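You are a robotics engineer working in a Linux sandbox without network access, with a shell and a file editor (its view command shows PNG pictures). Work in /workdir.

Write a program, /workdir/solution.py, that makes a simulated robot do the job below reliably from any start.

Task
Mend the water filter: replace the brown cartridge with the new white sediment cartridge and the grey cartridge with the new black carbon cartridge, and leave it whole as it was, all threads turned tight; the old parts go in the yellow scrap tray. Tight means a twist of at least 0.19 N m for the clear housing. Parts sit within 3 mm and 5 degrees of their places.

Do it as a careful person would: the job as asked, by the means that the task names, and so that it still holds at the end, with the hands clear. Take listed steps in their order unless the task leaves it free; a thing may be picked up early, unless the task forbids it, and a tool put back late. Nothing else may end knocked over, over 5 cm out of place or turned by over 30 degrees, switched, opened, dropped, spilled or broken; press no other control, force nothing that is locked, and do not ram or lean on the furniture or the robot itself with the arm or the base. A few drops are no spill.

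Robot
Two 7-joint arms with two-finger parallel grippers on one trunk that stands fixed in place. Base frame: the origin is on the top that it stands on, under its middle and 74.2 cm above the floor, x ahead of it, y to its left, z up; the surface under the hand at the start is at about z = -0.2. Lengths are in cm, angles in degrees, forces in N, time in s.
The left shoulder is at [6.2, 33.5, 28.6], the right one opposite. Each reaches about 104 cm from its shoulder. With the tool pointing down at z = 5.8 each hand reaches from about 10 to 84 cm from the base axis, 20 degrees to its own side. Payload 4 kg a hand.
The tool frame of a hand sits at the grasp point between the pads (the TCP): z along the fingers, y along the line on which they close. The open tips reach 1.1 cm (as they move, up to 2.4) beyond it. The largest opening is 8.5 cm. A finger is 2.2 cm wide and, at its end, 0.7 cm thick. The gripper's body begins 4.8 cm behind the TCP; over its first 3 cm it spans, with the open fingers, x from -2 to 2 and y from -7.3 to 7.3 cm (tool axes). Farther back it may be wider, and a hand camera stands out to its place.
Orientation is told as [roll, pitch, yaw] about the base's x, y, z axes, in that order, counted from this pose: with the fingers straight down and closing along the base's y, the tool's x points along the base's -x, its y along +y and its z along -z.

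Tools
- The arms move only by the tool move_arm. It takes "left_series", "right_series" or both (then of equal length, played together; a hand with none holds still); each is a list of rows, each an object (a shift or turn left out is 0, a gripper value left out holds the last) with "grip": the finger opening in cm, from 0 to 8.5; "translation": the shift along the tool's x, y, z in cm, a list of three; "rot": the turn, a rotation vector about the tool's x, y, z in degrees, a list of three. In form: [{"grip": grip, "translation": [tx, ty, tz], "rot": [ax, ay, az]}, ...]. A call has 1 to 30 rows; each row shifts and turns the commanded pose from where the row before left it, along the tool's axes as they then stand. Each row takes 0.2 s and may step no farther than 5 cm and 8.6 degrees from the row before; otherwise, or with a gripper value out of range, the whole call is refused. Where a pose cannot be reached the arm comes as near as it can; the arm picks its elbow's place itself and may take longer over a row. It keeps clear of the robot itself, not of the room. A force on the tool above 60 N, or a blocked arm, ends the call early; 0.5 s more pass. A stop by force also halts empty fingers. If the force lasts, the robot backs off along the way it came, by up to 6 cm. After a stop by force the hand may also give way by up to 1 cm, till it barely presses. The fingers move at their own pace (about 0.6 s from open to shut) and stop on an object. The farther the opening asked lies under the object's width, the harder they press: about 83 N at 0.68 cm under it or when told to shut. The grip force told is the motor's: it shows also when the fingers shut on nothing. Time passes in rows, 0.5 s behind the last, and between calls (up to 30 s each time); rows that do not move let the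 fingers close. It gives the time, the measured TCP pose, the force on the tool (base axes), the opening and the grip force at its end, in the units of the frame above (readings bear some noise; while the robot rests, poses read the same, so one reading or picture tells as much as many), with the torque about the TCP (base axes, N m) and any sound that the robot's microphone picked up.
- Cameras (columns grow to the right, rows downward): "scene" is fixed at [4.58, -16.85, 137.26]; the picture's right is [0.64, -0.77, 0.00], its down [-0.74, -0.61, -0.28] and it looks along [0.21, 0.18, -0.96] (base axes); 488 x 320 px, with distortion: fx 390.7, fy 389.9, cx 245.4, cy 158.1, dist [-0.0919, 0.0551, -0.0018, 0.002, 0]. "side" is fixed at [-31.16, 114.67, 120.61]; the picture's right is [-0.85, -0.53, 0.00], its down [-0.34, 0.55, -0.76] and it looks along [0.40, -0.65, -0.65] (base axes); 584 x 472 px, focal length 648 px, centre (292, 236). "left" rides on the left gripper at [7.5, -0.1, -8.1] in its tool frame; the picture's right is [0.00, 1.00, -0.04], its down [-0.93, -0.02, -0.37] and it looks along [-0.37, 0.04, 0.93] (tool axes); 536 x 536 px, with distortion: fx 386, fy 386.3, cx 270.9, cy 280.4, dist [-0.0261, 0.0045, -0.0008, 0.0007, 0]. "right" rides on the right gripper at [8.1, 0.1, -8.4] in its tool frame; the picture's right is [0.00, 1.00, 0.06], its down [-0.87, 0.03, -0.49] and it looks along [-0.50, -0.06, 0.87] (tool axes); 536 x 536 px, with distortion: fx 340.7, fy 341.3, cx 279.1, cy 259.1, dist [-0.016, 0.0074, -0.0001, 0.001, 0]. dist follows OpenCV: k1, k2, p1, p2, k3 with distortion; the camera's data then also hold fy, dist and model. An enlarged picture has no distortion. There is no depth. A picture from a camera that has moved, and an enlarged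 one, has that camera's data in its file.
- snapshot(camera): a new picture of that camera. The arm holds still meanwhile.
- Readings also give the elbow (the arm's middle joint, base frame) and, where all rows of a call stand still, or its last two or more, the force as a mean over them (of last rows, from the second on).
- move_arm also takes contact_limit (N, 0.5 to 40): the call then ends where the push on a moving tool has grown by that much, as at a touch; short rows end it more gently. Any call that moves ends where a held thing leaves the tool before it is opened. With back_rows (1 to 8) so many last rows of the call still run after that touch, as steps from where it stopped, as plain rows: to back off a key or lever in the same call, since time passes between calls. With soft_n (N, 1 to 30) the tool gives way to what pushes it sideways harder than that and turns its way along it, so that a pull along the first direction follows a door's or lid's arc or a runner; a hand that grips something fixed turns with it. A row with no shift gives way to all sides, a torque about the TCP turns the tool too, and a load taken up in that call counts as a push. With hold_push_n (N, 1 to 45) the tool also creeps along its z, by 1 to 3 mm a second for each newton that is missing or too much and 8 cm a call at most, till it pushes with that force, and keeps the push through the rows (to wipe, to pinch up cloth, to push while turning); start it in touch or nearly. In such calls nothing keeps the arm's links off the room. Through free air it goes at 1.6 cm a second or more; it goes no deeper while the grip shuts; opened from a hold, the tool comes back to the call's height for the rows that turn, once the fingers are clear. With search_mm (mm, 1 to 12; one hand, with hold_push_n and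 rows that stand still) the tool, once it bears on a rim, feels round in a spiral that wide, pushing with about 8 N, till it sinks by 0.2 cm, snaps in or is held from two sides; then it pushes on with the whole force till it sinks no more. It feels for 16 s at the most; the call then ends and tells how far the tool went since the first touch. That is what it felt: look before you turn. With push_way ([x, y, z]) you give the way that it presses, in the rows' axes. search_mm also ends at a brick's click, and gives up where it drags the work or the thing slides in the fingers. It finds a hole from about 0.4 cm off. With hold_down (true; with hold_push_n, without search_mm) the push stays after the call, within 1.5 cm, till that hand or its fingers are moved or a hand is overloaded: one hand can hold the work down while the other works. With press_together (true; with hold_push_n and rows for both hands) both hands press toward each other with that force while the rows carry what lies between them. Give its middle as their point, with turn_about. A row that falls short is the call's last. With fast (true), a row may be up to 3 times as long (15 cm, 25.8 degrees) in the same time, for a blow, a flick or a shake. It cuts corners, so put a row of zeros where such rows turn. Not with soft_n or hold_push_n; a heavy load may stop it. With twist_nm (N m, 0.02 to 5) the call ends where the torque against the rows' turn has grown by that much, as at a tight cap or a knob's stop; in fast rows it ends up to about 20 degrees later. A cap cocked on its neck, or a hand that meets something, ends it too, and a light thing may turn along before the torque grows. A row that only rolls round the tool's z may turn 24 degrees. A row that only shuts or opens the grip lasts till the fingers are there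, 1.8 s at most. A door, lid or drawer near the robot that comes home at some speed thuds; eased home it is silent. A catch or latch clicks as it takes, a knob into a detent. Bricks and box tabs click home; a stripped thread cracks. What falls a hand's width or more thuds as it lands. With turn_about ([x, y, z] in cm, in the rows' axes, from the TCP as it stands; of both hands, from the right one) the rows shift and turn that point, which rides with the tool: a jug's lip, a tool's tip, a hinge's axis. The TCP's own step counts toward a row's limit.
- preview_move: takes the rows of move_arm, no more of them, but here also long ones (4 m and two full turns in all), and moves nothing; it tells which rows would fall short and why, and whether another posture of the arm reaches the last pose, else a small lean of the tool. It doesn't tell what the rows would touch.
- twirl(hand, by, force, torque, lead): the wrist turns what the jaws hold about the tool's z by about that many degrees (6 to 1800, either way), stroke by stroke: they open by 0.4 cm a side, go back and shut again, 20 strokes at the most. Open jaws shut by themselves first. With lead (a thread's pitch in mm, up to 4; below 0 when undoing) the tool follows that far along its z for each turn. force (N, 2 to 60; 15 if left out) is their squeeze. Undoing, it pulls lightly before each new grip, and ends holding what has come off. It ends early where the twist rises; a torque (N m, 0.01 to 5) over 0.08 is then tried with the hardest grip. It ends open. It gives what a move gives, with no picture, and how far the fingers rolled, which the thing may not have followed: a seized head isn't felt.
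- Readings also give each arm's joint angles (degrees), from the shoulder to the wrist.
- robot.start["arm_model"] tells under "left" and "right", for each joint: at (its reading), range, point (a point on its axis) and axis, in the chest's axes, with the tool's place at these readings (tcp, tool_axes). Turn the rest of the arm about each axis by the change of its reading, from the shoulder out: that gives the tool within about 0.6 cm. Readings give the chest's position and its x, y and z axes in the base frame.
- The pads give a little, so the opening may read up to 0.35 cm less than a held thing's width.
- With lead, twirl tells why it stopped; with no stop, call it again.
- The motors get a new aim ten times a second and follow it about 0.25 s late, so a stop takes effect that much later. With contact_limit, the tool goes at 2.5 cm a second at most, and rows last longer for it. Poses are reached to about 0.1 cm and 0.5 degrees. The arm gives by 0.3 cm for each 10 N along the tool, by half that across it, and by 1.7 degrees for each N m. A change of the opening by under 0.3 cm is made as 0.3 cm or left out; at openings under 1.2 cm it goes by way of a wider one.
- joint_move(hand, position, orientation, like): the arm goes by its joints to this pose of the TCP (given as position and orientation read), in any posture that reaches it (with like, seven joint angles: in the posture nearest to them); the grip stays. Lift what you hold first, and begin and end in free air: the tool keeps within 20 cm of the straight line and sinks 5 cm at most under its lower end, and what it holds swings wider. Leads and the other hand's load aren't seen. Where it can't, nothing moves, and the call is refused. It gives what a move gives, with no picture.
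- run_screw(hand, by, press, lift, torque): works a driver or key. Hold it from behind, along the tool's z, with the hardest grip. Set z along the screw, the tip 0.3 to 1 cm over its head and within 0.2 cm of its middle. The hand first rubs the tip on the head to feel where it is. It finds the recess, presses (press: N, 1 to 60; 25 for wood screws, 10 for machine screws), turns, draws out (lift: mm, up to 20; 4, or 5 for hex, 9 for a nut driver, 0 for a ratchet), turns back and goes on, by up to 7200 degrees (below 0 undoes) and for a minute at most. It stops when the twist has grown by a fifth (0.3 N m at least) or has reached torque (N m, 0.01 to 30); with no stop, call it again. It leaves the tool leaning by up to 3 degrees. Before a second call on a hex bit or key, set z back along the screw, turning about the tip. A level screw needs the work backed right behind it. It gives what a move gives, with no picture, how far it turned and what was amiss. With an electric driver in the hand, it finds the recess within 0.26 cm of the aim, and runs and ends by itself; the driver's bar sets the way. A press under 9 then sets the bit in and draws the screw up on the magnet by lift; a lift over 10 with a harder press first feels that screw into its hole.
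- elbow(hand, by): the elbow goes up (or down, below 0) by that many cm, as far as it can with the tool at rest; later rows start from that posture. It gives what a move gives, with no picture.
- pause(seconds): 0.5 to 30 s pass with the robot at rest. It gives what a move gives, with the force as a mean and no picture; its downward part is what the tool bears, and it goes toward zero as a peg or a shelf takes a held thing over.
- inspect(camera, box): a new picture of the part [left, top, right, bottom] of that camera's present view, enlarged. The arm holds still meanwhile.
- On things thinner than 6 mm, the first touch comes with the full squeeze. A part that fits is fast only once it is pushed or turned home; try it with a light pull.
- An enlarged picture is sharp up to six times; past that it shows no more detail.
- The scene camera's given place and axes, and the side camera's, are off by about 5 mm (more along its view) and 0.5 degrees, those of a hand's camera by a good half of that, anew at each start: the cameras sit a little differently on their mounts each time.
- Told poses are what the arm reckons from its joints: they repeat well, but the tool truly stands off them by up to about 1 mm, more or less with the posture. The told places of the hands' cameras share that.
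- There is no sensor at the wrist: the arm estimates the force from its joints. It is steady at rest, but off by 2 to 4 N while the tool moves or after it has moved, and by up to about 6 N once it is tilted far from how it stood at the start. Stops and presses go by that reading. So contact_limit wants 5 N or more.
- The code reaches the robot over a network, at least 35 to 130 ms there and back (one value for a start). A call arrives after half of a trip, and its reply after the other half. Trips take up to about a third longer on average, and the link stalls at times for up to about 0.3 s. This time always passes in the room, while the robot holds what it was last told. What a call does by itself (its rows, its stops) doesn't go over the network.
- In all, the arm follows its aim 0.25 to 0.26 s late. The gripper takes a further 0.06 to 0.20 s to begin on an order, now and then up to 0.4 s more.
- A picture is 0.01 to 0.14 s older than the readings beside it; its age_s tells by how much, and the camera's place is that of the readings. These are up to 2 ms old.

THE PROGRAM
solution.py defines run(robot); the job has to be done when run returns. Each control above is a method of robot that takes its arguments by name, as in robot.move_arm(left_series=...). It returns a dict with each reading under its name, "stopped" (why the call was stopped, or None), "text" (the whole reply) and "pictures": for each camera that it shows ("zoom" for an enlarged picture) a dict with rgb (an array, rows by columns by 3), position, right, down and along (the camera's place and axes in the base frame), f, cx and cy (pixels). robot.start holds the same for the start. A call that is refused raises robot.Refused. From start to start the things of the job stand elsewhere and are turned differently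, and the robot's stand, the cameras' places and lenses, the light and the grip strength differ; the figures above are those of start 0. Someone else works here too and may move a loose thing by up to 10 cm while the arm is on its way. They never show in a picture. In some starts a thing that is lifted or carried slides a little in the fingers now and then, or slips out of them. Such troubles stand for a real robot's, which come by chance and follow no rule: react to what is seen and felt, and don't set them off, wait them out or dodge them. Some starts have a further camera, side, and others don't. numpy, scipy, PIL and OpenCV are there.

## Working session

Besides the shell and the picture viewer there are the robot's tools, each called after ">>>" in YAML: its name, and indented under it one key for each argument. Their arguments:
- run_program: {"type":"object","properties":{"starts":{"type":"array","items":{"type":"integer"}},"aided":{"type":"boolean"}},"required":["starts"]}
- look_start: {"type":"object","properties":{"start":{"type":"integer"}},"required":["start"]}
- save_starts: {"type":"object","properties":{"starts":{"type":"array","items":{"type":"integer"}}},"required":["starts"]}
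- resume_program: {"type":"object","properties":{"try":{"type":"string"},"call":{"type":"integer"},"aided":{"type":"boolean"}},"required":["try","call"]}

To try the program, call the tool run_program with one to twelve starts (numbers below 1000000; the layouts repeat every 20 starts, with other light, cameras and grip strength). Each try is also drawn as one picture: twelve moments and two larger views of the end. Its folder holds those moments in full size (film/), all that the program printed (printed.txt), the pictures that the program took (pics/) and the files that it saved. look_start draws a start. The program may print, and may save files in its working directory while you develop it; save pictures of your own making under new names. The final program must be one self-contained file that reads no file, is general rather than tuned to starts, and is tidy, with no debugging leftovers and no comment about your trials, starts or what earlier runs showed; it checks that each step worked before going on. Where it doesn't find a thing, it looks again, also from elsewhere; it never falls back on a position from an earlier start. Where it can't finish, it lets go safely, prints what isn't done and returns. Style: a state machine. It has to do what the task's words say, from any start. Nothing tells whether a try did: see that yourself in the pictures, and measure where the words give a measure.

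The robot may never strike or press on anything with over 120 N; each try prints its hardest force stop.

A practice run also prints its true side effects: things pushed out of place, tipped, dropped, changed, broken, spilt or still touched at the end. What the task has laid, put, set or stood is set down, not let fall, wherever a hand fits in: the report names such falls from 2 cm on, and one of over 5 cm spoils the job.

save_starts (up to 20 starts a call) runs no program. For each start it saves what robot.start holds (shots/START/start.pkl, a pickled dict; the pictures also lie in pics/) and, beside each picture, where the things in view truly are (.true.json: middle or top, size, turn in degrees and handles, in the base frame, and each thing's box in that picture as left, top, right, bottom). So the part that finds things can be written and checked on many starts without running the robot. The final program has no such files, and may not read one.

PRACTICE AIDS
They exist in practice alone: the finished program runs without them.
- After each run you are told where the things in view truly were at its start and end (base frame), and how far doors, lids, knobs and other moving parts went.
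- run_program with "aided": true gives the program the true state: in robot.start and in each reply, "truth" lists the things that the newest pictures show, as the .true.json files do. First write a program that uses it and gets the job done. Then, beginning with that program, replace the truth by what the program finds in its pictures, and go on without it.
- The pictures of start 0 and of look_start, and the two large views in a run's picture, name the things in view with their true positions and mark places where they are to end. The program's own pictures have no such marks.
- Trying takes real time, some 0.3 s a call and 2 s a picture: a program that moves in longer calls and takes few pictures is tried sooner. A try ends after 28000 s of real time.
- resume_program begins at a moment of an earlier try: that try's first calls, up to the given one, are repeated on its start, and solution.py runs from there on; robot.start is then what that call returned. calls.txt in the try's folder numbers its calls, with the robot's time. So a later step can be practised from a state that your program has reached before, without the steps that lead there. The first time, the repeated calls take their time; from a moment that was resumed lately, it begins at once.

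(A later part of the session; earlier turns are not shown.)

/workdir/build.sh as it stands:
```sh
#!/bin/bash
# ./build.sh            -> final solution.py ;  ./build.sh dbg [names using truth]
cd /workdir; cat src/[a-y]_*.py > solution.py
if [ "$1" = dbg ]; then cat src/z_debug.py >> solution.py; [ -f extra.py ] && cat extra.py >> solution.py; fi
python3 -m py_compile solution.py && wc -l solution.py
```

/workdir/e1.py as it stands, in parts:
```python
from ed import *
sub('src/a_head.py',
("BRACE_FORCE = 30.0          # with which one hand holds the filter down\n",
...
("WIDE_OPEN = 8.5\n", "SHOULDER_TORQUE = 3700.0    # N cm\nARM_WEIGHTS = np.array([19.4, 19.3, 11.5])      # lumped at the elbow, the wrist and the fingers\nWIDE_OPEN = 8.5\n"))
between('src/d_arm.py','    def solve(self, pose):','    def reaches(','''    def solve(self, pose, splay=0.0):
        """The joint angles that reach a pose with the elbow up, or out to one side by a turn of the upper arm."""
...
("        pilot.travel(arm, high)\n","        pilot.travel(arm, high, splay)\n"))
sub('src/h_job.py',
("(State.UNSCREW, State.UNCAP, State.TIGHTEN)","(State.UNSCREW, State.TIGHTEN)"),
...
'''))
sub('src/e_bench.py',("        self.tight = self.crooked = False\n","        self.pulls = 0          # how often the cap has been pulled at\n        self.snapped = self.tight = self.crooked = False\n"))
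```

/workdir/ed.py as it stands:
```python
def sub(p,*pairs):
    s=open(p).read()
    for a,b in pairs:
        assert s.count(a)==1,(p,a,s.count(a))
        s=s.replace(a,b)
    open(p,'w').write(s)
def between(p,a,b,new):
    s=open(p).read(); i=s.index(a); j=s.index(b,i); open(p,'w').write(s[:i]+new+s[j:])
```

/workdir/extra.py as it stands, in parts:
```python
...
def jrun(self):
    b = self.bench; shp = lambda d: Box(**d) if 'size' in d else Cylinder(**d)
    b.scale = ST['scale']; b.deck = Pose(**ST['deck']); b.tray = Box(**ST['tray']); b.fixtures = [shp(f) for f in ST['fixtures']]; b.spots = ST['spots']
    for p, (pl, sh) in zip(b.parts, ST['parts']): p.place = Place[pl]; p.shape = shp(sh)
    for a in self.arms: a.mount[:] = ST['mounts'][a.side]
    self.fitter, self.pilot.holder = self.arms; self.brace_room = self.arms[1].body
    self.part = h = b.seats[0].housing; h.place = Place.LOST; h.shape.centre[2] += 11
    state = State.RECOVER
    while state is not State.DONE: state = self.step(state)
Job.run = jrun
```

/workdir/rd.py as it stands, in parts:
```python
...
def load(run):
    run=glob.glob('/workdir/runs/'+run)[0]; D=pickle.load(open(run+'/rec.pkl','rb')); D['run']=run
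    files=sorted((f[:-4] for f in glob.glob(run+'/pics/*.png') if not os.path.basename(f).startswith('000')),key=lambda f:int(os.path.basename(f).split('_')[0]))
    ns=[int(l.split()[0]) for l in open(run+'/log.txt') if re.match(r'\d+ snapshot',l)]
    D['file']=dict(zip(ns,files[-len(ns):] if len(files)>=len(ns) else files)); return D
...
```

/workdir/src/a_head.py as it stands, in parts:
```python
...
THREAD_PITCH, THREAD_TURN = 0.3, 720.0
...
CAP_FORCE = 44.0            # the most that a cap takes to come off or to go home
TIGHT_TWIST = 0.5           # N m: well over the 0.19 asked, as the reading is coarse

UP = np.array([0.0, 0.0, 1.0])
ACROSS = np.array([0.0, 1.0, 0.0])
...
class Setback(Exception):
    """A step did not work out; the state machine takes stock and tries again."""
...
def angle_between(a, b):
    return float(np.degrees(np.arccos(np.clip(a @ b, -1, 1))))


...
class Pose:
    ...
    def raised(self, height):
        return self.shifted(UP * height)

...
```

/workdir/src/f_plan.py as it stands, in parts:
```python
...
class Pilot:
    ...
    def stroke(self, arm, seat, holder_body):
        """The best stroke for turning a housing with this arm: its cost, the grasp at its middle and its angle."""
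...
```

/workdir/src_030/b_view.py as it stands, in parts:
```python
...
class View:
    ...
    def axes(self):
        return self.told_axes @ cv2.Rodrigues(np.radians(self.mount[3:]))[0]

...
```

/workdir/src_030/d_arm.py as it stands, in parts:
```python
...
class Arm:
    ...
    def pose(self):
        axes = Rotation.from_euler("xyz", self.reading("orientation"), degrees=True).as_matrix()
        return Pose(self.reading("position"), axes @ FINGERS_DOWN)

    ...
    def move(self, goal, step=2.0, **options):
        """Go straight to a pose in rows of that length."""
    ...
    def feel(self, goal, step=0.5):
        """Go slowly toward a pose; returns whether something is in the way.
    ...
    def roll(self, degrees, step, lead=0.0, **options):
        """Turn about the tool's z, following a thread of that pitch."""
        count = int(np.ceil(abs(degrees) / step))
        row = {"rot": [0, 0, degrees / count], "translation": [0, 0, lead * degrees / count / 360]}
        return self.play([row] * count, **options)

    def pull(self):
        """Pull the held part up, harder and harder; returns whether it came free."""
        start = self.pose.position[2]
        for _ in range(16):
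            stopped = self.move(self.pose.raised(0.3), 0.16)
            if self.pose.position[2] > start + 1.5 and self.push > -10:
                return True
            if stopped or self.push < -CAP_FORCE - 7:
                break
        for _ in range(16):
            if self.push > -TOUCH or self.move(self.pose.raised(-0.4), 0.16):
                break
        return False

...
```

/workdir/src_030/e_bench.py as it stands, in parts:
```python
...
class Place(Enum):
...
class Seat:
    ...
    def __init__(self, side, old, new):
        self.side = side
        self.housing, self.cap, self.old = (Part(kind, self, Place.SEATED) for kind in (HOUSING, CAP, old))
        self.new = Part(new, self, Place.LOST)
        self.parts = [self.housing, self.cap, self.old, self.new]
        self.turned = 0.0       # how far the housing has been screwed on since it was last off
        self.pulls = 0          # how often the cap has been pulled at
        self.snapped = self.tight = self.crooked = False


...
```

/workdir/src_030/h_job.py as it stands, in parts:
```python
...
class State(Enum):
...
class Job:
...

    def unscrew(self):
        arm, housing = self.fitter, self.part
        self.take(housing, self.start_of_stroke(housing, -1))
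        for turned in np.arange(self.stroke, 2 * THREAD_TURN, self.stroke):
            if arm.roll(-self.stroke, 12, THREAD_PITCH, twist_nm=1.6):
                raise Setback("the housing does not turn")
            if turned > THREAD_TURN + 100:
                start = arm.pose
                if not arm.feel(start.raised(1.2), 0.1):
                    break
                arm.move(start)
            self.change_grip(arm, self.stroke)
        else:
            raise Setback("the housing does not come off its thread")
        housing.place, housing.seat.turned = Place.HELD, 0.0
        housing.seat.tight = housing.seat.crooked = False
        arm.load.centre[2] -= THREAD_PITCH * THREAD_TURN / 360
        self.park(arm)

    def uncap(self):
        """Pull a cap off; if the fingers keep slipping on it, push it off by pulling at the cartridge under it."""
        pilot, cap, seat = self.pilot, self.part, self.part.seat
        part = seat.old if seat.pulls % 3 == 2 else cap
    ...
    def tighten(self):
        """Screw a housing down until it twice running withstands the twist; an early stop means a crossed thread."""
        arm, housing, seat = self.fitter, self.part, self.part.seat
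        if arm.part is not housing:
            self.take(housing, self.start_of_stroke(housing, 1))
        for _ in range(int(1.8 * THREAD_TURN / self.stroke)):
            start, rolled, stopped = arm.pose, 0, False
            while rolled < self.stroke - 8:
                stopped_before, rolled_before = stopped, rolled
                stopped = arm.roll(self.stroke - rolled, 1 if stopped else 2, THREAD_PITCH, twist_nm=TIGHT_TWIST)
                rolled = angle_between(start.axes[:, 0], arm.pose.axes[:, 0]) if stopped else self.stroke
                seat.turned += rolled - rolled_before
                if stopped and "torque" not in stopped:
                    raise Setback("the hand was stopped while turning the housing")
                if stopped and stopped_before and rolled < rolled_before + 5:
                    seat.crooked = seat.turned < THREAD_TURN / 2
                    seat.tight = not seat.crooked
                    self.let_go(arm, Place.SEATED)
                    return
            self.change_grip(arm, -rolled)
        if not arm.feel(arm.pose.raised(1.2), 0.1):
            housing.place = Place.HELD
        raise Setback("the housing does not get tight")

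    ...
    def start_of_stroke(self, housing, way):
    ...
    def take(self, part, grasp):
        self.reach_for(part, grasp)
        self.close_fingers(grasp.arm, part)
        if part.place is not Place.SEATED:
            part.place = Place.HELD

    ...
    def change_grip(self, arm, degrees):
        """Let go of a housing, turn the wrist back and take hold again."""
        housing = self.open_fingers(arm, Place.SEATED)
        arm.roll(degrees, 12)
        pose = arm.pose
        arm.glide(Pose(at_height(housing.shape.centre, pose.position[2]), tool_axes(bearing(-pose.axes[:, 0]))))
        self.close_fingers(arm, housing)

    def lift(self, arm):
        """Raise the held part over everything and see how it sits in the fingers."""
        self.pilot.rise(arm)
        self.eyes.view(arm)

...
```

```bash
cd /workdir && grep -v -E "^(left_|right_|chest|t:)" runs/034_start3058/log.txt | grep -v -E " joint | snapshot" | cut -c1-290 | head -62
```

```text
START t: 280.1
== RECOVER ('clear housing', -1) fitter left real 0 cpu 1
3 t288 move_ r 9  [32.33, 1.35, 22.94] [50.7, -14.1, -54.4] F [1.9, -0.4, 1.2] Tz 0.29 w 0.0 g 54 j3 -5 j7 -35  
== FIND ('clear housing', -1) fitter left real 14 cpu 1
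4 t289 move_ r 1  [32.38, 1.34, 24.25] [50.7, -14.1, -54.4] F [1.9, -2.5, 1.2] Tz 0.52 w 0.0 g 54 j3 -5 j7 -30  
5 t290 move_ r 1  [32.38, 1.34, 24.23] [50.7, -14.1, -54.4] F [1.9, -2.5, 1.2] Tz 0.52 w 8.53 g 0 j3 -5 j7 -30  
  SEE seat clear housing 0.25 [0.12 0.65 0.56]
== UNSCREW ('clear housing', -1) fitter left real 31 cpu 1
14 t315 move_ r 1  [37.89, 7.29, 25.72] [0.2, 0.0, 0.0] F [1.4, -0.8, 2.1] Tz 0.1 w 8.53 g 0 j3 -3 j7 127  
  SEE filter 0.94 moved [ 0.01 -0.  ] ERR [ 0.03 -0.09 -0.01 -0.09]
19 t326 move_ r 1  [37.12, 1.51, 25.78] [0.0, -0.2, -120.0] F [1.1, -0.2, 1.5] Tz -0.04 w 0.0 g 54 j3 0 j7 12  
21 t336 move_ r 30 {'contact_l': 6.0} [32.6, 1.62, 9.56] [40.3, -13.6, -68.0] F [1.5, 0.5, 2.8] Tz 0.4 w 0.0 g 54 j3 3 j7 -46  
22 t337 move_ r 2 {'contact_l': 6.0} [32.58, 1.59, 8.57] [40.3, -13.6, -68.0] F [1.1, -0.5, 3.7] Tz 0.47 w 0.0 g 54 j3 3 j7 -49  
23 t340 move_ r 11 {'hold_push': 30.0} [32.48, 1.53, 7.18] [43.8, -12.4, -69.3] F [-0.7, -3.3, 31.0] Tz 0.43 w 0.0 g 54 j3 3 j7 -62  
24 t341 move_ l 1  [19.73, 52.63, 37.01] [0.0, -0.1, -125.0] F [-0.1, 0.1, -1.5] Tz 0.06 w 8.03 g 0 j3 1 j7 0  
29 t355 move_ l 3 {'contact_l': 6.0} [37.94, 7.24, 22.72] [0.3, -0.3, 144.3] F [-0.6, 0.5, -0.3] Tz 0.15 w 8.03 g 0 j3 -18 j7 -9  
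  SEE filter 0.72 moved [0.01 0.09] ERR [ 0.01 -0.1   0.03 -0.11]
31 t356 move_ l 1  [37.9, 7.36, 22.08] [-0.1, 0.5, 143.7] F [0.1, 0.4, -0.8] Tz 0.14 w 8.03 g 0 j3 -18 j7 -9  
32 t358 move_ l 12 {'contact_l': 6.0} [38.03, 7.3, 19.55] [-0.1, 0.4, 143.8] F [0.3, 0.7, -0.3] Tz 0.13 w 8.03 g 0 j3 -17 j7 -10 stopped in row 7 (left hand): the force on the tool changed by as much as was asked; the commanded pose now lies on the row's line, as far along as the tool got 
33 t360 move_ l 6 {'contact_l': 6.0} [37.92, 7.39, 18.97] [-0.1, 0.4, 143.8] F [0.0, 0.1, -0.2] Tz 0.22 w 8.03 g 0 j3 -17 j7 -10  
34 t362 move_ l 6 {'contact_l': 6.0} [37.88, 7.3, 16.36] [0.2, -0.1, 144.3] F [0.0, -1.0, -0.9] Tz 0.14 w 8.03 g 0 j3 -17 j7 -11  
35 t363 move_ l 1  [37.88, 7.31, 16.36] [0.1, -0.1, 144.2] F [-0.8, -1.0, -0.5] Tz 0.1 w 6.08 g 64 j3 -16 j7 -11  
36 t364 move_ l 12 {'twist_nm': 1.6} [37.82, 7.36, 16.33] [0.1, -0.1, 147.2] F [-2.2, 2.5, -0.7] Tz 0.03 w 6.08 g 63 j3 -16 j7 -14 stopped in row 2 (left hand): the torque grew by the amount asked; the commanded pose is now the measured one 
SETBACK the housing does not turn
== RECOVER ('clear housing', -1) fitter left real 105 cpu 3
37 t365 move_ l 1  [37.9, 7.27, 16.35] [0.1, -0.1, 147.2] F [-1.3, 0.5, 0.0] Tz 0.05 w 7.56 g 0 j3 -16 j7 -14  
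38 t367 move_ l 4  [37.88, 7.26, 24.22] [0.1, 0.0, 147.2] F [0.3, 0.4, -1.6] Tz -0.11 w 7.56 g 0 j3 -17 j7 -12  
== UNSCREW ('clear housing', -1) fitter left real 110 cpu 3
39 t368 move_ l 1  [37.88, 7.27, 24.23] [0.1, 0.0, 147.2] F [0.4, 0.4, -1.7] Tz -0.11 w 8.06 g 0 j3 -17 j7 -12  
43 t380 move_ l 4 {'contact_l': 6.0} [37.88, 7.35, 22.7] [0.0, -0.1, 144.2] F [-0.7, 0.1, -0.3] Tz 0.22 w 8.06 g 0 j3 -17 j7 -9  
  SEE filter 0.92 moved [-0.02 -0.01] ERR [ 0.02 -0.12 -0.03 -0.11]
45 t381 move_ l 1  [37.91, 7.3, 22.07] [0.0, 0.0, 143.7] F [0.2, 0.0, -0.3] Tz 0.08 w 8.06 g 0 j3 -17 j7 -9  
46 t384 move_ l 12 {'contact_l': 6.0} [37.85, 7.32, 16.3] [0.0, 0.0, 144.2] F [-0.9, -0.5, 0.2] Tz 0.15 w 8.06 g 0 j3 -18 j7 -12  
47 t386 move_ l 1  [37.85, 7.33, 16.33] [0.0, 0.0, 144.2] F [-1.0, -0.3, 0.8] Tz 0.16 w 6.08 g 63 j3 -18 j7 -12  
48 t387 move_ l 12 {'twist_nm': 1.6} [37.85, 7.31, 16.29] [0.1, 0.0, 166.0] F [1.2, -0.8, -1.1] Tz 0.04 w 6.08 g 63 j3 -12 j7 -31 stopped in row 4 (left hand): the torque grew by the amount asked; the commanded pose is now the measured one 
SETBACK the housing does not turn
== RECOVER ('clear housing', -1) fitter left real 152 cpu 4
49 t388 move_ l 1  [37.81, 7.33, 16.3] [0.1, 0.0, 166.0] F [-0.5, 0.2, -0.6] Tz 0.1 w 7.6 g 0 j3 -12 j7 -31  
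50 t389 move_ l 4  [37.82, 7.32, 24.31] [0.1, 0.1, 166.1] F [-0.3, 0.9, -1.8] Tz -0.02 w 7.6 g 0 j3 -13 j7 -29  
== UNSCREW ('clear housing', -1) fitter left real 157 cpu 4
51 t390 move_ l 1  [37.82, 7.32, 24.3] [0.1, 0.1, 166.0] F [-0.5, 0.9, -1.7] Tz 0.0 w 8.06 g 0 j3 -13 j7 -29  
55 t402 move_ l 4 {'contact_l': 6.0} [37.9, 7.29, 22.75] [0.0, -0.1, 144.0] F [-0.2, -1.2, -0.2] Tz 0.1 w 8.06 g 0 j3 -17 j7 -9  
  SEE filter 0.9 moved [0.   0.02] ERR [ 0.02 -0.1  -0.02 -0.09]
57 t403 move_ l 1  [37.84, 7.31, 22.02] [0.0, 0.0, 144.0] F [-0.5, -0.2, -0.5] Tz 0.16 w 8.06 g 0 j3 -17 j7 -9  
58 t406 move_ l 12 {'contact_l': 6.0} [37.93, 7.41, 16.17] [0.0, -0.1, 144.0] F [-0.5, -0.5, 0.2] Tz 0.11 w 8.06 g 0 j3 -18 j7 -12  
59 t407 move_ l 1  [37.89, 7.36, 16.33] [0.1, -0.1, 143.9] F [-1.9, -1.1, 1.8] Tz 0.13 w 6.08 g 61 j3 -18 j7 -12  
60 t409 move_ l 12 {'twist_nm': 1.6} [37.93, 7.33, 16.3] [0.1, 0.2, 166.2] F [-1.5, -1.3, -0.6] Tz 0.06 w 6.08 g 61 j3 -12 j7 -31 stopped in row 4 (left hand): the torque grew by the amount asked; the commanded pose is now the measured one 
SETBACK the housing does not turn
== RECOVER ('clear housing', -1) fitter left real 201 cpu 4
61 t410 move_ l 1  [38.04, 7.3, 16.35] [0.5, -0.1, 166.1] F [-0.1, 0.5, -0.8] Tz 0.05 w 7.6 g 0 j3 -12 j7 -30  
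62 t411 move_ l 4  [37.94, 7.27, 24.25] [0.6, 0.0, 166.2] F [-0.4, -0.3, -0.8] Tz -0.13 w 7.6 g 0 j3 -13 j7 -29  
== UNSCREW ('clear housing', -1) fitter left real 206 cpu 4
63 t412 move_ l 1  [38.01, 7.33, 24.23] [0.5, 0.0, 166.1] F [-0.2, -0.7, -0.3] Tz -0.12 w 8.06 g 0 j3 -13 j7 -28  
67 t424 move_ l 4 {'contact_l': 6.0} [37.96, 7.35, 22.71] [-0.1, -0.1, 144.0] F [-1.1, 0.3, 0.2] Tz 0.07 w 8.06 g 0 j3 -17 j7 -9  
  SEE filter 0.89 moved [ 0.01 -0.01] ERR [ 0.04 -0.11 -0.01 -0.1 ]
69 t425 move_ l 1  [37.92, 7.4, 21.98] [0.4, 0.2, 144.0] F [0.5, 0.6, 0.3] Tz 0.03 w 8.06 g 0 j3 -17 j7 -8  
70 t428 move_ l 12 {'contact_l': 6.0} [37.91, 7.34, 16.41] [0.0, -0.2, 144.0] F [-0.2, 0.2, 0.0] Tz 0.05 w 8.06 g 0 j3 -18 j7 -12  
71 t429 move_ l 1  [37.9, 7.34, 16.41] [0.0, -0.2, 144.0] F [-0.2, 0.0, 0.1] Tz 0.05 w 6.08 g 61 j3 -18 j7 -12  
72 t431 move_ l 12 {'twist_nm': 1.6} [37.87, 7.33, 16.38] [-0.2, -0.2, 166.5] F [3.7, -1.1, -1.3] Tz -0.08 w 6.08 g 62 j3 -12 j7 -31 stopped in row 4 (left hand): the torque grew by the amount asked; the commanded pose is now the measured one 
SETBACK the housing does not turn
== RECOVER ('clear housing', -1) fitter left real 246 cpu 4
73 t432 move_ l 1  [37.74, 7.36, 16.38] [-0.2, -0.2, 166.5] F [-0.3, 0.1, -1.5] Tz -0.06 w 7.6 g 0 j3 -12 j7 -32  
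```

```bash
cd /workdir && python - <<'E'
from ed import *
between('src/h_job.py','    def unscrew(self):','        arm.load.centre[2] -= THREAD_PITCH','''    def unscrew(self):
        """Turn a housing back until it lifts off; one that sits loose on its seat needs no turning."""
        arm, housing, seat = self.fitter, self.part, self.part.seat
        self.take(housing, self.start_of_stroke(housing, -1))
        jammed = False
        for strokes in range(int(2 * THREAD_TURN / self.stroke)):
            if jammed or seat.turned <= 0:
                start = arm.pose
                if not arm.feel(start.raised(1.2), 0.1):
                    break
                arm.move(start)
            if jammed:
                raise Setback("the housing does not turn")
            if strokes:
                self.change_grip(arm, self.stroke)
            jammed = arm.roll(-self.stroke, 12, THREAD_PITCH, twist_nm=1.6)
            seat.turned -= 0 if jammed else self.stroke
        else:
            raise Setback("the housing does not come off its thread")
        housing.place, seat.turned = Place.HELD, 0.0
        seat.tight = seat.crooked = False
''')
sub('src/e_bench.py',('''        self.turned = 0.0       # how far the housing has been screwed on since it was last off
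        self.pulls = 0          # how often the cap has been pulled at
''','''        self.turned = THREAD_TURN + 100     # how far the housing is screwed on, at the most
        self.pulls = 0                      # how often the cap has been pulled at
'''))
E
./build.sh dbg
```

```text
2314 solution.py
```

>>> resume_program:
  try: "031_start3058"
  call: 112
  aided: true

```text
start 3058: the program ran to its end; ended at 1900 s after 719 calls; force stops 0; side effects: none; picture: runs/035_start3058/film.png
truly, at the start (base frame, cm): white sediment cartridge middle [42.4, 29.3, 5.7], turned -113.0 degrees; black carbon cartridge middle [34.0, 42.8, 4.7], turned 18.0 degrees; blue end cap middle [37.9, 7.2, 16.0], turned -98.0 degrees; clear housing middle [37.9, 7.2, 11.6], turned -98.0 degrees; blue end cap middle [36.3, -4.2, 16.0], turned -98.0 degrees; clear housing middle [36.3, -4.2, 11.8], turned 151.0 degrees; brown cartridge middle [37.9, 7.2, 9.9], turned -98.0 degrees; grey cartridge middle [36.3, -4.2, 9.9], turned -98.0 degrees; scrap top [29.6, -23.7, 1.1], turned 88.0 degrees; water filter base middle [36.9, 0.3, 8.6], turned -98.0 degrees; water filter leaflet middle [56.5, -0.3, 13.0], turned -93.0 degrees; yellow scrap tray middle [29.6, -23.7, 1.9], turned 88.0 degrees; grey board middle [30.5, 2.1, 0.2], turned -92.0 degrees
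truly, at the end (base frame, cm): white sediment cartridge middle [38.2, 7.5, 9.9], turned -157.0 degrees; black carbon cartridge middle [36.4, -3.9, 9.9], turned -50.0 degrees; blue end cap middle [38.1, 7.5, 16.0], turned -146.0 degrees; clear housing middle [38.1, 7.5, 11.6], turned 61.0 degrees; blue end cap middle [36.5, -3.9, 16.0], turned -17.0 degrees; clear housing middle [36.5, -3.9, 11.6], turned -18.0 degrees; brown cartridge middle [26.1, -20.3, 6.1], turned -137.0 degrees; grey cartridge middle [33.0, -26.3, 6.1], turned 163.0 degrees; scrap top [29.7, -23.5, 1.1], turned 88.0 degrees
UNSCREW: the housing does not turn
UNSCREW: the housing does not turn
UNSCREW: the housing does not turn
UNSCREW: the housing does not turn
UNSCREW: the housing does not turn
UNSCREW: the housing does not turn
UNSCREW: the housing does not turn
UNSCREW: the clear housing slipped out of the fingers
The filter has its new cartridges and is closed tight; the old ones are in the tray.
real 2935 calls 719
```

```bash
cd /workdir && grep -v -E "^(left_|right_|chest|t:)" runs/035_start3058/log.txt | awk '/== UNCAP/{exit} {print}' | grep -E "g 6[0-9]|g 5[5-9]|^==|SETBACK|SEE (seat|load|search)|heard|pause" | sed -E "s/the force on the tool changed.*got/TOUCH/; s/the torque grew.*measured one/TWIST/; s/\(left hand\)//; s/'contact_l': 6.0/c/; s/j3.*j7 -?[0-9]+//; s/move_ l//; s/fitter.*//" | cut -c1-170 | awk 'NR<=22 || (NR>=54 && NR<=100)'
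```

```text
== RECOVER ('clear housing', -1) 
== FIND ('clear housing', -1) 
4 t289 move_ r 1  [32.35, 1.29, 24.22] [50.7, -14.1, -54.4] F [1.8, -2.6, 1.2] Tz 0.56 w 0.0 g 55   
  SEE seat clear housing 0.25 [0.13 0.66 0.66]
== UNSCREW ('clear housing', -1) 
22 t337 move_ r 2 {c} [32.46, 1.7, 8.55] [40.3, -12.9, -67.6] F [0.9, -1.1, 3.6] Tz 0.44 w 0.0 g 55   
23 t340 move_ r 11 {'hold_push': 30.0} [32.42, 1.61, 7.18] [42.8, -11.8, -68.5] F [-0.5, -4.6, 30.0] Tz 0.68 w 0.0 g 55   
35 t364  1  [37.89, 7.31, 16.37] [0.0, 0.3, 144.0] F [-1.4, -0.4, -0.2] Tz 0.13 w 6.08 g 64   
36 t365  12 {'twist_nm': 1.6} [37.96, 7.29, 16.37] [0.2, 0.2, 159.2] F [-1.7, -1.2, -0.6] Tz 0.04 w 6.08 g 64  stopped in row 3 : TWIST 
37 t367  12 {c} [37.96, 7.28, 16.37] [0.2, 0.2, 159.2] F [-0.8, 0.6, -0.8] Tz 0.07 w 6.08 g 64  stopped in row 4 : TOUCH 
38 t368  6 {c} [37.96, 7.28, 16.37] [0.2, 0.2, 159.1] F [-0.6, 0.9, -0.8] Tz 0.06 w 6.08 g 64  stopped in row 5 : TOUCH 
39 t369  1  [37.96, 7.28, 16.37] [0.2, 0.2, 159.1] F [-1.6, 2.1, -0.8] Tz 0.05 w 6.08 g 64   
SETBACK the housing does not turn
== RECOVER ('clear housing', -1) 
== UNSCREW ('clear housing', -1) 
50 t390  1  [37.9, 7.32, 16.33] [0.2, -0.1, 144.2] F [0.2, -1.6, -0.4] Tz 0.04 w 6.05 g 60   
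51 t391  12 {'twist_nm': 1.6} [37.89, 7.32, 16.32] [0.2, -0.1, 159.6] F [-2.2, 0.7, 0.0] Tz 0.04 w 6.08 g 62  stopped in row 3 : TWIST 
52 t392  12 {c} [37.89, 7.32, 16.32] [0.2, -0.1, 159.5] F [-1.6, 1.3, 0.0] Tz 0.03 w 6.08 g 62  stopped in row 4 : TOUCH 
53 t394  7 {c} [37.9, 7.32, 16.32] [0.2, -0.1, 159.5] F [-1.5, 2.0, 0.0] Tz 0.03 w 6.08 g 62  stopped in row 5 : TOUCH 
54 t395  1  [37.9, 7.31, 16.32] [0.2, -0.1, 159.5] F [-2.5, 3.2, 0.0] Tz 0.04 w 6.08 g 62   
SETBACK the housing does not turn
== RECOVER ('clear housing', -1) 
== RECOVER ('clear housing', -1) 
== UNSCREW ('clear housing', -1) 
133 t541  1  [37.93, 7.39, 16.35] [-0.3, 0.6, 143.6] F [0.6, -1.4, -0.1] Tz 0.11 w 6.05 g 59   
134 t542  12 {'twist_nm': 1.6} [37.87, 7.42, 16.31] [0.0, 0.3, 159.1] F [0.3, 0.9, -0.1] Tz 0.08 w 6.08 g 62  stopped in row 3 : TWIST 
135 t544  12 {c} [37.87, 7.42, 16.31] [0.0, 0.3, 159.2] F [-1.0, 1.6, 0.0] Tz 0.07 w 6.08 g 62  stopped in row 4 : TOUCH 
136 t546  7 {c} [37.87, 7.42, 16.31] [0.0, 0.3, 159.2] F [-1.0, 1.6, 0.0] Tz 0.08 w 6.08 g 61  stopped in row 5 : TOUCH 
137 t546  1  [37.87, 7.42, 16.31] [0.0, 0.3, 159.2] F [-0.4, 0.9, 0.0] Tz 0.09 w 6.08 g 62   
SETBACK the housing does not turn
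== RECOVER ('clear housing', -1) 
== UNSCREW ('clear housing', -1) 
149 t570  1  [37.95, 7.38, 16.36] [0.3, 0.2, 144.3] F [0.0, -0.9, 0.5] Tz 0.12 w 5.98 g 68   
150 t573  12 {'twist_nm': 1.6} [37.99, 7.42, 16.39] [-0.1, -0.3, -71.9] F [-1.4, 1.1, 1.8] Tz 0.06 w 5.98 g 67   
156 t581  1  [37.97, 7.39, 16.45] [0.0, -0.2, 144.1] F [-1.0, -0.6, -0.3] Tz 0.12 w 6.08 g 62   
157 t584  12 {'twist_nm': 1.6} [37.97, 7.39, 16.57] [-0.1, -0.1, -71.7] F [0.5, -1.1, -1.5] Tz 0.07 w 6.08 g 62   
161 t590  1  [37.97, 7.42, 16.63] [-0.2, 0.3, 143.9] F [-0.5, -0.1, -0.8] Tz 0.06 w 6.05 g 58   
162 t593  12 {'twist_nm': 1.6} [37.94, 7.43, 16.64] [0.1, 0.1, -71.9] F [-0.1, -0.6, -1.1] Tz 0.13 w 6.05 g 58   
167 t599  1  [37.92, 7.38, 16.64] [0.0, -0.2, 143.7] F [-1.2, -0.2, 0.1] Tz 0.16 w 6.05 g 60   
168 t602  12 {'twist_nm': 1.6} [37.98, 7.41, 16.72] [-0.3, -0.4, -71.8] F [1.0, -2.0, -1.1] Tz 0.09 w 6.05 g 60   
172 t609  1  [37.89, 7.37, 16.74] [-0.2, -0.2, 143.7] F [0.0, -0.5, -0.1] Tz 0.02 w 6.08 g 65   
173 t612  12 {'twist_nm': 1.6} [37.92, 7.31, 16.77] [0.2, 0.2, -71.9] F [1.2, -1.5, -1.2] Tz 0.1 w 6.08 g 64   
177 t619  1  [37.9, 7.39, 16.84] [0.3, 0.3, 143.9] F [-0.3, -0.4, -0.4] Tz 0.03 w 5.98 g 67   
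178 t622  12 {'twist_nm': 1.6} [37.93, 7.41, 16.92] [0.3, -0.1, -71.8] F [0.5, 1.5, -0.8] Tz 0.11 w 5.98 g 67   
179 t625  12 {c} [37.99, 7.43, 18.2] [0.1, -0.3, -72.1] F [-0.4, -0.1, -1.3] Tz -0.02 w 5.98 g 66   
180 t627  8  [37.94, 7.47, 33.08] [0.1, -0.3, -72.0] F [-0.4, -0.4, -1.6] Tz -0.07 w 5.98 g 67   
  SEE load clear housing 0.29 moved [-0.   0.  -0.4] 0.0 ERR (array([ 0.05,  0.07, -0.32]), 1)
182 t637 joint l 0  [33.0, 21.53, 32.65] [-0.1, 0.4, 135.3] F [-0.6, -1.5, -1.8] Tz 0.13 w 5.98 g 67   
  SEE load clear housing 0.33 moved [ 0.   -0.   -0.05] 0.0 ERR (array([ 0.04, -0.03, -0.34]), 0)
184 t644  30 {c} [33.09, 21.51, 17.96] [-0.1, 0.4, 135.3] F [-1.3, -1.2, -1.9] Tz 0.15 w 5.98 g 67   
185 t646  10 {c} [33.09, 21.51, 12.98] [-0.1, 0.3, 135.3] F [0.3, -0.6, -0.9] Tz 0.13 w 5.98 g 66   
186 t649  23 {c} [33.16, 21.47, 12.19] [0.0, 0.3, 135.3] F [-0.5, 0.1, -0.3] Tz 0.11 w 5.98 g 67  stopped in row 9 : TOUCH 
187 t650  6 {c} [33.13, 21.51, 12.19] [0.0, 0.3, 135.2] F [-0.3, 0.2, -0.2] Tz 0.11 w 5.98 g 66  stopped in row 4 : TOUCH 
== UNSCREW ('clear housing', 1) 
198 t669  1  [36.39, -4.03, 16.33] [0.2, 0.0, 47.9] F [-1.9, 2.4, 1.2] Tz 0.21 w 5.98 g 55   
199 t672  12 {'twist_nm': 1.6} [36.32, -4.06, 16.47] [0.2, 0.0, -167.7] F [-3.4, 1.1, 0.7] Tz -0.02 w 5.98 g 55   
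203 t678  1  [36.45, -3.99, 16.42] [0.2, 0.2, 48.0] F [0.3, -1.5, -0.3] Tz 0.11 w 6.08 g 62   
204 t681  12 {'twist_nm': 1.6} [36.25, -4.09, 16.55] [0.3, -0.2, -167.5] F [-1.7, -1.6, -0.7] Tz -0.1 w 6.08 g 61   
208 t688  1  [36.41, -4.03, 16.65] [0.1, -0.2, 47.9] F [-0.5, 0.6, 2.4] Tz 0.04 w 6.05 g 59   
209 t690  12 {'twist_nm': 1.6} [36.26, -4.09, 16.76] [0.1, -0.2, -167.9] F [-3.0, 2.1, 2.7] Tz -0.04 w 6.05 g 59   
213 t697  1  [36.37, -4.05, 16.75] [0.0, -0.4, 48.1] F [1.4, -0.9, -0.4] Tz 0.06 w 6.05 g 60   
214 t700  12 {'twist_nm': 1.6} [36.37, -4.06, 16.84] [-0.1, -0.1, -167.6] F [0.1, -0.5, 1.0] Tz 0.06 w 6.05 g 60   
218 t706  1  [36.36, -4.05, 16.81] [-0.1, -0.2, 48.1] F [0.0, -0.5, -1.0] Tz 0.11 w 6.08 g 65   
219 t709  12 {'twist_nm': 1.6} [36.33, -4.04, 16.93] [-0.2, 0.1, -167.9] F [-0.2, -0.3, -1.9] Tz 0.04 w 6.08 g 65   
223 t716  1  [36.38, -4.07, 16.93] [0.4, 0.3, 48.0] F [-0.4, -1.2, 0.2] Tz 0.13 w 5.98 g 67   
224 t719  12 {'twist_nm': 1.6} [36.4, -4.04, 16.97] [0.2, 0.2, -167.9] F [1.0, -0.6, 0.5] Tz 0.08 w 5.98 g 67   
225 t722  12 {c} [36.36, -4.07, 18.24] [0.0, -0.1, -167.9] F [-0.2, -0.2, -2.3] Tz -0.05 w 5.98 g 67   
227 t725 pause r 0  [32.51, 1.76, 7.19] [43.0, -11.7, -68.7] F [2.2, -1.1, 28.7] Tz 0.52 w 0.0 g 54   
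SETBACK the clear housing slipped out of the fingers
```

```bash
cd /workdir && python - <<'E'
import pickle,numpy as np
for run in('034','035'):
    D=pickle.load(open(f'runs/{run}_start3058/rec.pkl','rb')); last=None
    for m in D['views']:
        if m['n']>182 and not 226<m['n']<300: continue
        T=m['truth']; T=T['things'] if isinstance(T,dict) else T
        side=1 if m['n']<200 else -1
        h=[(t['name'][:5],np.round(t['centre'],2).tolist(),t['yaw'],t['tilt']) for t in T if t['name'] in('clear housing','brown cartridge','water filter base') and (t['centre'][1]*side>2 or 'base' in t['name'])]
        h.sort(key=lambda x:x[0]!='clear')
        if h and h[0][0]=='clear' and h[0]!=last: print(run,m['n'],*h); last=h[0]
E
grep -E "heard" runs/034_start3058/log.txt runs/035_start3058/log.txt | sed -E 's/^(.{40}).*(heard.*)/\1 \2/' | head -20; awk '$1>=227 && $1<=300 || /^==|SETBACK|SEE seat/' runs/035_start3058/log.txt | awk '/slipped/{p=1} /UNCAP/{p=0} p' | grep -E "g 6[0-9]|g 5[6-9]|^==|SETBACK|SEE seat" | sed -E "s/the force on the tool changed.*got/TOUCH/; s/j3.*j7 -?[0-9]+//; s/fitter.*//" | cut -c1-150 | head -12
```

```text
034 7 ('clear', [38.0, 8.0, 12.4], 52.0, 4) ('brown', [37.9, 7.4, 9.9], -98.0, 0) ('water', [36.9, 0.3, 8.6], -98.0, 0)
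034 41 ('clear', [37.9, 7.3, 12.3], 52.0, 0) ('brown', [37.9, 7.4, 9.9], -95.0, 0) ('water', [36.9, 0.4, 8.6], -98.0, 0)
034 65 ('clear', [37.9, 7.3, 12.3], 51.0, 0) ('brown', [37.9, 7.4, 9.9], -95.0, 0) ('water', [36.9, 0.4, 8.6], -98.0, 0)
034 78 ('clear', [37.9, 7.3, 12.3], 52.0, 0) ('brown', [37.9, 7.4, 9.9], -95.0, 0) ('water', [36.9, 0.4, 8.6], -98.0, 0)
034 94 ('clear', [37.9, 7.3, 12.3], 51.0, 0) ('brown', [38.0, 7.5, 9.9], -95.0, 0) ('water', [37.0, 0.4, 8.6], -98.0, 0)
034 107 ('clear', [37.9, 7.3, 12.3], 54.0, 0) ('brown', [38.0, 7.5, 9.9], -95.0, 0) ('water', [37.0, 0.4, 8.6], -98.0, 0)
034 119 ('clear', [37.9, 7.3, 12.3], 52.0, 0) ('brown', [38.0, 7.5, 9.9], -95.0, 0) ('water', [37.0, 0.4, 8.6], -98.0, 0)
035 7 ('clear', [38.0, 8.0, 12.4], 52.0, 4) ('brown', [37.9, 7.4, 9.9], -98.0, 0) ('water', [36.9, 0.3, 8.6], -98.0, 0)
035 44 ('clear', [37.9, 7.3, 12.3], 48.0, 0) ('brown', [37.9, 7.4, 9.9], -97.0, 0) ('water', [36.9, 0.4, 8.6], -98.0, 0)
035 59 ('clear', [37.9, 7.3, 12.3], 46.0, 0) ('brown', [38.0, 7.4, 9.9], -97.0, 0) ('water', [36.9, 0.4, 8.6], -98.0, 0)
035 74 ('clear', [37.9, 7.3, 12.3], 44.0, 0) ('brown', [38.0, 7.4, 9.9], -97.0, 0) ('water', [37.0, 0.4, 8.6], -98.0, 0)
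035 91 ('clear', [37.9, 7.3, 12.3], 45.0, 0) ('brown', [38.0, 7.5, 9.9], -97.0, 0) ('water', [37.0, 0.4, 8.6], -98.0, 0)
035 110 ('clear', [37.9, 7.3, 12.3], 46.0, 0) ('brown', [38.0, 7.5, 9.9], -97.0, 0) ('water', [37.0, 0.4, 8.6], -98.0, 0)
035 127 ('clear', [37.9, 7.4, 12.3], 46.0, 0) ('brown', [38.0, 7.5, 9.9], -97.0, 0) ('water', [37.0, 0.4, 8.6], -98.0, 0)
035 142 ('clear', [38.0, 7.4, 12.3], 42.0, 0) ('brown', [38.0, 7.5, 9.9], -97.0, 0) ('water', [37.0, 0.4, 8.6], -98.0, 0)
035 181 ('clear', [37.9, 7.4, 28.5], -174.0, 1) ('brown', [38.0, 7.5, 9.9], -97.0, 0) ('water', [37.0, 0.4, 8.6], -98.0, 0)
035 234 ('clear', [36.1, -3.4, 12.5], -67.0, 4) ('water', [37.0, 0.5, 8.6], -98.0, 0)
035 267 ('clear', [36.3, -4.1, 28.5], -73.0, 0) ('water', [37.0, 0.5, 8.6], -98.0, 0)
runs/035_start3058/log.txt:305 t899 move heard: pop']
runs/035_start3058/log.txt:347 t992 move heard: pop']
runs/035_start3058/log.txt:505 t1332 mov heard: snap']
runs/035_start3058/log.txt:554 t1425 mov heard: snap']
SETBACK the clear housing slipped out of the fingers
== RECOVER ('clear housing', 1) 
== FIND ('clear housing', 1) 
  SEE seat clear housing 0.25 [-0.27  0.61  0.71]
== UNSCREW ('clear housing', 1) 
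262 t798 move_ l 1  [36.35, -4.08, 16.36] [0.1, 0.2, 48.1] F [0.2, 0.5, -0.3] Tz 0.21 w 6.08 g 64   
263 t800 move_ l 12 {'contact_l': 6.0} [36.34, -4.07, 16.37] [0.1, 0.2, 48.0] F [0.2, -0.6, -0.4] Tz 0.08 w 6.08 g 64  stopped in row 5 (left hand): T
264 t802 move_ l 6 {'contact_l': 6.0} [36.33, -4.08, 16.91] [0.1, 0.2, 48.0] F [-0.2, 0.5, -1.8] Tz 0.06 w 6.08 g 64   
265 t804 move_ l 7 {'contact_l': 6.0} [36.31, -4.07, 17.58] [0.0, 0.2, 48.0] F [-0.4, 0.0, -2.5] Tz -0.06 w 6.08 g 64   
266 t806 move_ l 8  [36.34, -4.09, 32.55] [0.1, 0.2, 48.0] F [0.5, -0.4, -2.5] Tz 0.1 w 6.08 g 64   
268 t811 joint l 0  [51.15, 42.6, 32.47] [-0.2, 0.1, -164.9] F [-0.3, -0.5, -1.9] Tz 0.08 w 6.05 g 62   
270 t818 move_ l 30 {'contact_l': 6.0} [51.15, 42.58, 17.71] [-0.2, 0.1, -165.0] F [0.7, 0.1, -1.2] Tz 0.16 w 6.05 g 63   
```

```bash
cd /workdir && python - <<'E'
from ed import *
between('src/h_job.py','    def unscrew(self):','        arm.load.centre[2] -= THREAD_PITCH','''    def unscrew(self):
        """Turn a housing back until it lifts off; one that has fallen onto its seat is worked loose first."""
        arm, housing, seat = self.fitter, self.part, self.part.seat
        self.take(housing, self.start_of_stroke(housing, -1))
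        for _ in range(int(2 * THREAD_TURN / self.stroke)):
            start = arm.pose
            if seat.turned == 0 or arm.roll(-self.stroke, 12, THREAD_PITCH, twist_nm=STUCK_TWIST):
                self.work_loose(arm, start)
            seat.turned -= self.stroke
            if seat.turned < 0:
                end = arm.pose
                if not arm.feel(end.raised(1.2), 0.1):
                    break
                arm.move(end)
            self.change_grip(arm, self.stroke)
        else:
            raise Setback("the housing does not come off its thread")
        housing.place, seat.turned = Place.HELD, 0.0
        seat.tight = seat.crooked = False
''')
sub('src/h_job.py',('''    def lift(self, arm):
''','''    def work_loose(self, arm, start):
        """Free a housing that has caught on its thread: turn it in a little, then out to the end of the stroke."""
        self.change_grip(arm, arm.rolled_since(start) - self.stroke / 2)
        arm.roll(30, 3, THREAD_PITCH, twist_nm=TIGHT_TWIST)
        if arm.roll(arm.rolled_since(start) - self.stroke, 6, THREAD_PITCH, twist_nm=STUCK_TWIST):
            raise Setback("the housing does not turn")

    def lift(self, arm):
'''),
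('rolled = angle_between(start.axes[:, 0], arm.pose.axes[:, 0]) if stopped','rolled = arm.rolled_since(start) if stopped'))
sub('src/d_arm.py',('''    def pull(self):
''','''    def rolled_since(self, start):
        return angle_between(start.axes[:, 0], self.pose.axes[:, 0])

    def pull(self):
'''))
sub('src/a_head.py',('''as the reading is coarse
''','''as the reading is coarse
STUCK_TWIST = 1.6           # N m: a housing that takes more to undo is not forced
'''))
sub('extra.py',('h.shape.centre[2] += 11','h.shape.centre[2] += 11; h.seat.turned = 0.0'),('while state is not State.DONE:','while state not in (State.DONE, State.UNCAP):'))
E
./build.sh dbg
```

```text
2323 solution.py
```

>>> resume_program:
  try: "031_start3058"
  call: 112
  aided: true

```text
start 3058: the program ran to its end; ended at 500 s after 99 calls; force stops 0; side effects: none; picture: runs/036_start3058/film.png
truly, at the start (base frame, cm): white sediment cartridge middle [42.4, 29.3, 5.7], turned -113.0 degrees; black carbon cartridge middle [34.0, 42.8, 4.7], turned 18.0 degrees; blue end cap middle [37.9, 7.2, 16.0], turned -98.0 degrees; clear housing middle [37.9, 7.2, 11.6], turned -98.0 degrees; blue end cap middle [36.3, -4.2, 16.0], turned -98.0 degrees; clear housing middle [36.3, -4.2, 11.8], turned 151.0 degrees; brown cartridge middle [37.9, 7.2, 9.9], turned -98.0 degrees; grey cartridge middle [36.3, -4.2, 9.9], turned -98.0 degrees; scrap top [29.6, -23.7, 1.1], turned 88.0 degrees; water filter base middle [36.9, 0.3, 8.6], turned -98.0 degrees; water filter leaflet middle [56.5, -0.3, 13.0], turned -93.0 degrees; yellow scrap tray middle [29.6, -23.7, 1.9], turned 88.0 degrees; grey board middle [30.5, 2.1, 0.2], turned -92.0 degrees
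truly, at the end (base frame, cm): white sediment cartridge middle [42.4, 29.4, 5.7], turned -113.0 degrees; black carbon cartridge middle [34.0, 42.8, 4.7], turned 18.0 degrees; blue end cap middle [38.0, 7.3, 16.0], turned -98.0 degrees; clear housing middle [33.1, 21.6, 7.4], turned 2.0 degrees; blue end cap middle [36.4, -4.1, 16.0], turned -98.0 degrees; clear housing middle [51.1, 38.5, 6.4], turned -77.0 degrees; brown cartridge middle [38.0, 7.4, 9.9], turned -98.0 degrees; grey cartridge middle [36.4, -4.1, 9.9], turned -98.0 degrees; scrap top [29.6, -23.6, 1.1], turned 88.0 degrees; water filter base middle [37.0, 0.4, 8.6], turned -98.0 degrees; grey board middle [30.6, 2.1, 0.2], turned -92.0 degrees; water filter leaflet middle [56.5, -0.3, 13.0], turned -93.0 degrees; yellow scrap tray middle [29.6, -23.6, 1.9], turned 88.0 degrees
real 451 calls 99
```

```bash
cd /workdir && grep -E "twist_nm|^==|SETBACK|SEE (seat|search)|heard|pause|TOUCH|6.0.*g 6[0-9]" runs/036_start3058/log.txt | sed -E "s/the force on the tool changed.*got/TOUCH/; s/the torque grew.*measured one/TWIST/; s/\(left hand\)//; s/'contact_l': 6.0/c/; s/j3.*j7 -?[0-9]+//; s/move_ l//; s/fitter.*//" | cut -c1-150 | head -24
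```

```text
== RECOVER ('clear housing', -1) 
== FIND ('clear housing', -1) 
  SEE seat clear housing 0.25 [0.12 0.65 0.56]
== UNSCREW ('clear housing', -1) 
37 t365  1  [37.93, 7.29, 16.49] [-0.1, -0.2, -155.9] F [0.6, -2.7, -0.3] Tz 0.0 w 6.05 g 60   
38 t368  10 {'twist_nm': 0.5} [37.93, 7.28, 16.46] [-0.1, -0.2, 174.1] F [1.6, -2.7, 1.9] Tz 0.03 w 6.05 g 60   
39 t372  17 {'twist_nm': 1.6} [37.88, 7.32, 16.49] [-0.1, -0.1, -84.3] F [0.0, -0.2, 2.0] Tz 0.13 w 6.05 g 60   
40 t375  12 {c} [37.85, 7.38, 17.56] [0.0, -0.1, -84.5] F [0.0, -0.2, -1.7] Tz 0.01 w 6.05 g 60   
41 t377  8  [37.89, 7.27, 32.76] [-0.2, 0.2, -84.4] F [-0.9, -0.3, -2.8] Tz 0.09 w 6.05 g 60   
43 t385 joint l 0  [33.1, 21.56, 32.61] [0.2, -0.2, 150.1] F [0.5, -0.2, -2.3] Tz 0.07 w 6.05 g 60   
45 t392  30 {c} [33.1, 21.55, 17.6] [0.1, -0.3, 150.1] F [-0.4, 0.3, -2.2] Tz 0.15 w 6.05 g 60   
46 t395  10 {c} [33.03, 21.53, 12.59] [0.2, -0.2, 150.1] F [-0.2, -0.3, -1.1] Tz 0.14 w 6.05 g 60   
47 t397  21 {c} [33.03, 21.52, 11.56] [0.1, -0.3, 150.1] F [-0.2, 1.0, -0.7] Tz 0.15 w 6.05 g 60  stopped in row 10 : TOUCH 
48 t399  6 {c} [33.0, 21.49, 11.55] [-0.1, -0.2, 150.1] F [-1.0, 0.8, -1.5] Tz 0.12 w 6.05 g 60  stopped in row 5 : TOUCH 
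== UNSCREW ('clear housing', 1) 
60 t420  12 {'twist_nm': 1.6} [36.34, -4.16, 16.53] [-0.3, 0.0, -167.9] F [-1.7, 1.5, -0.1] Tz 0.11 w 5.98 g 56   
65 t427  1  [36.39, -4.1, 16.42] [0.2, 0.1, 47.9] F [0.1, -0.5, 0.0] Tz 0.06 w 6.08 g 62   
66 t430  12 {'twist_nm': 1.6} [36.28, -4.16, 16.55] [0.2, 0.1, -167.7] F [-1.9, -2.4, -0.5] Tz -0.09 w 6.08 g 62   
71 t440  12 {'twist_nm': 1.6} [36.32, -4.13, 16.64] [0.1, -0.1, -167.8] F [-3.0, -1.5, -0.1] Tz -0.08 w 6.05 g 58   
75 t446  1  [36.3, -4.19, 16.71] [0.0, -0.3, 47.9] F [-0.1, -0.3, 0.1] Tz 0.04 w 6.05 g 60   
76 t449  12 {'twist_nm': 1.6} [36.33, -4.23, 16.84] [-0.4, 0.2, -168.0] F [0.0, 0.1, 0.6] Tz 0.06 w 6.05 g 60   
80 t455  1  [36.38, -4.14, 16.81] [0.0, -0.2, 48.3] F [-1.7, 0.0, -0.1] Tz -0.04 w 6.08 g 65   
81 t458  12 {'twist_nm': 1.6} [36.3, -4.19, 16.87] [-0.2, -0.1, -167.9] F [-1.2, -1.1, -0.9] Tz 0.05 w 6.08 g 65   
86 t468  12 {'twist_nm': 1.6} [36.34, -4.11, 16.97] [0.0, -0.1, -167.6] F [0.5, 0.3, 0.0] Tz 0.14 w 5.98 g 67   
```

```bash
cd /workdir && grep -n pause runs/035_start3058/calls.txt; sed -n '148,151p' runs/034_start3058/calls.txt; python - <<'E'
from ed import *
sub('extra.py',('''    self.part = h = b.seats[0].housing; h.place = Place.LOST; h.shape.centre[2] += 11; h.seat.turned = 0.0
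''','''    self.part = h = b.seats[0].housing
    if self.eyes.link.readings['t'] > 600:
        h.place = Place.LOOSE; h.shape.centre[:] = (33.1, 21.55, 7.4); h.seat.turned = 0.0
        self.part = h = b.seats[1].housing; h.place = Place.LOST; h.shape.centre[2] += 11; h.seat.turned = 0.0
'''),('while state not in (State.DONE, State.UNCAP):','while state is not State.DONE and h.place is not Place.LOOSE:'))
E
./build.sh dbg
```

```text
112:112 280.1 s pause
339:339 725.4 s pause
148 364.3 s move_arm
149 365.3 s move_arm
150 366.9 s move_arm
151 367.9 s move_arm
2326 solution.py
```

>>> resume_program:
  try: "034_start3058"
  call: 150
  aided: true

```text
start 3058: the program ran to its end; ended at 477 s after 53 calls; force stops 0; side effects: wf base is still touched; picture: runs/037_start3058/film.png
truly, at the start (base frame, cm): white sediment cartridge middle [42.4, 29.3, 5.7], turned -113.0 degrees; black carbon cartridge middle [34.0, 42.8, 4.7], turned 18.0 degrees; blue end cap middle [37.9, 7.2, 16.0], turned -98.0 degrees; clear housing middle [37.9, 7.2, 11.6], turned -98.0 degrees; blue end cap middle [36.3, -4.2, 16.0], turned -98.0 degrees; clear housing middle [36.3, -4.2, 11.8], turned 151.0 degrees; brown cartridge middle [37.9, 7.2, 9.9], turned -98.0 degrees; grey cartridge middle [36.3, -4.2, 9.9], turned -98.0 degrees; scrap top [29.6, -23.7, 1.1], turned 88.0 degrees; water filter base middle [36.9, 0.3, 8.6], turned -98.0 degrees; water filter leaflet middle [56.5, -0.3, 13.0], turned -93.0 degrees; yellow scrap tray middle [29.6, -23.7, 1.9], turned 88.0 degrees; grey board middle [30.5, 2.1, 0.2], turned -92.0 degrees
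truly, at the end (base frame, cm): white sediment cartridge middle [42.4, 29.4, 5.7], turned -113.0 degrees; black carbon cartridge middle [34.0, 42.8, 4.7], turned 18.0 degrees; blue end cap middle [37.9, 7.3, 16.0], turned -98.0 degrees; clear housing middle [32.9, 21.6, 7.4], turned -12.0 degrees; blue end cap middle [36.3, -4.1, 16.0], turned -98.0 degrees; clear housing middle [36.3, -4.1, 11.8], turned 151.0 degrees; brown cartridge middle [37.9, 7.5, 9.9], turned -95.0 degrees; grey cartridge middle [36.3, -4.1, 9.9], turned -98.0 degrees; scrap top [29.6, -23.6, 1.1], turned 88.0 degrees; water filter base middle [37.0, 0.4, 8.6], turned -98.0 degrees; grey board middle [30.5, 2.1, 0.2], turned -92.0 degrees; water filter leaflet middle [56.5, -0.3, 13.0], turned -93.0 degrees; yellow scrap tray middle [29.6, -23.6, 1.9], turned 88.0 degrees
real 264 calls 53
```

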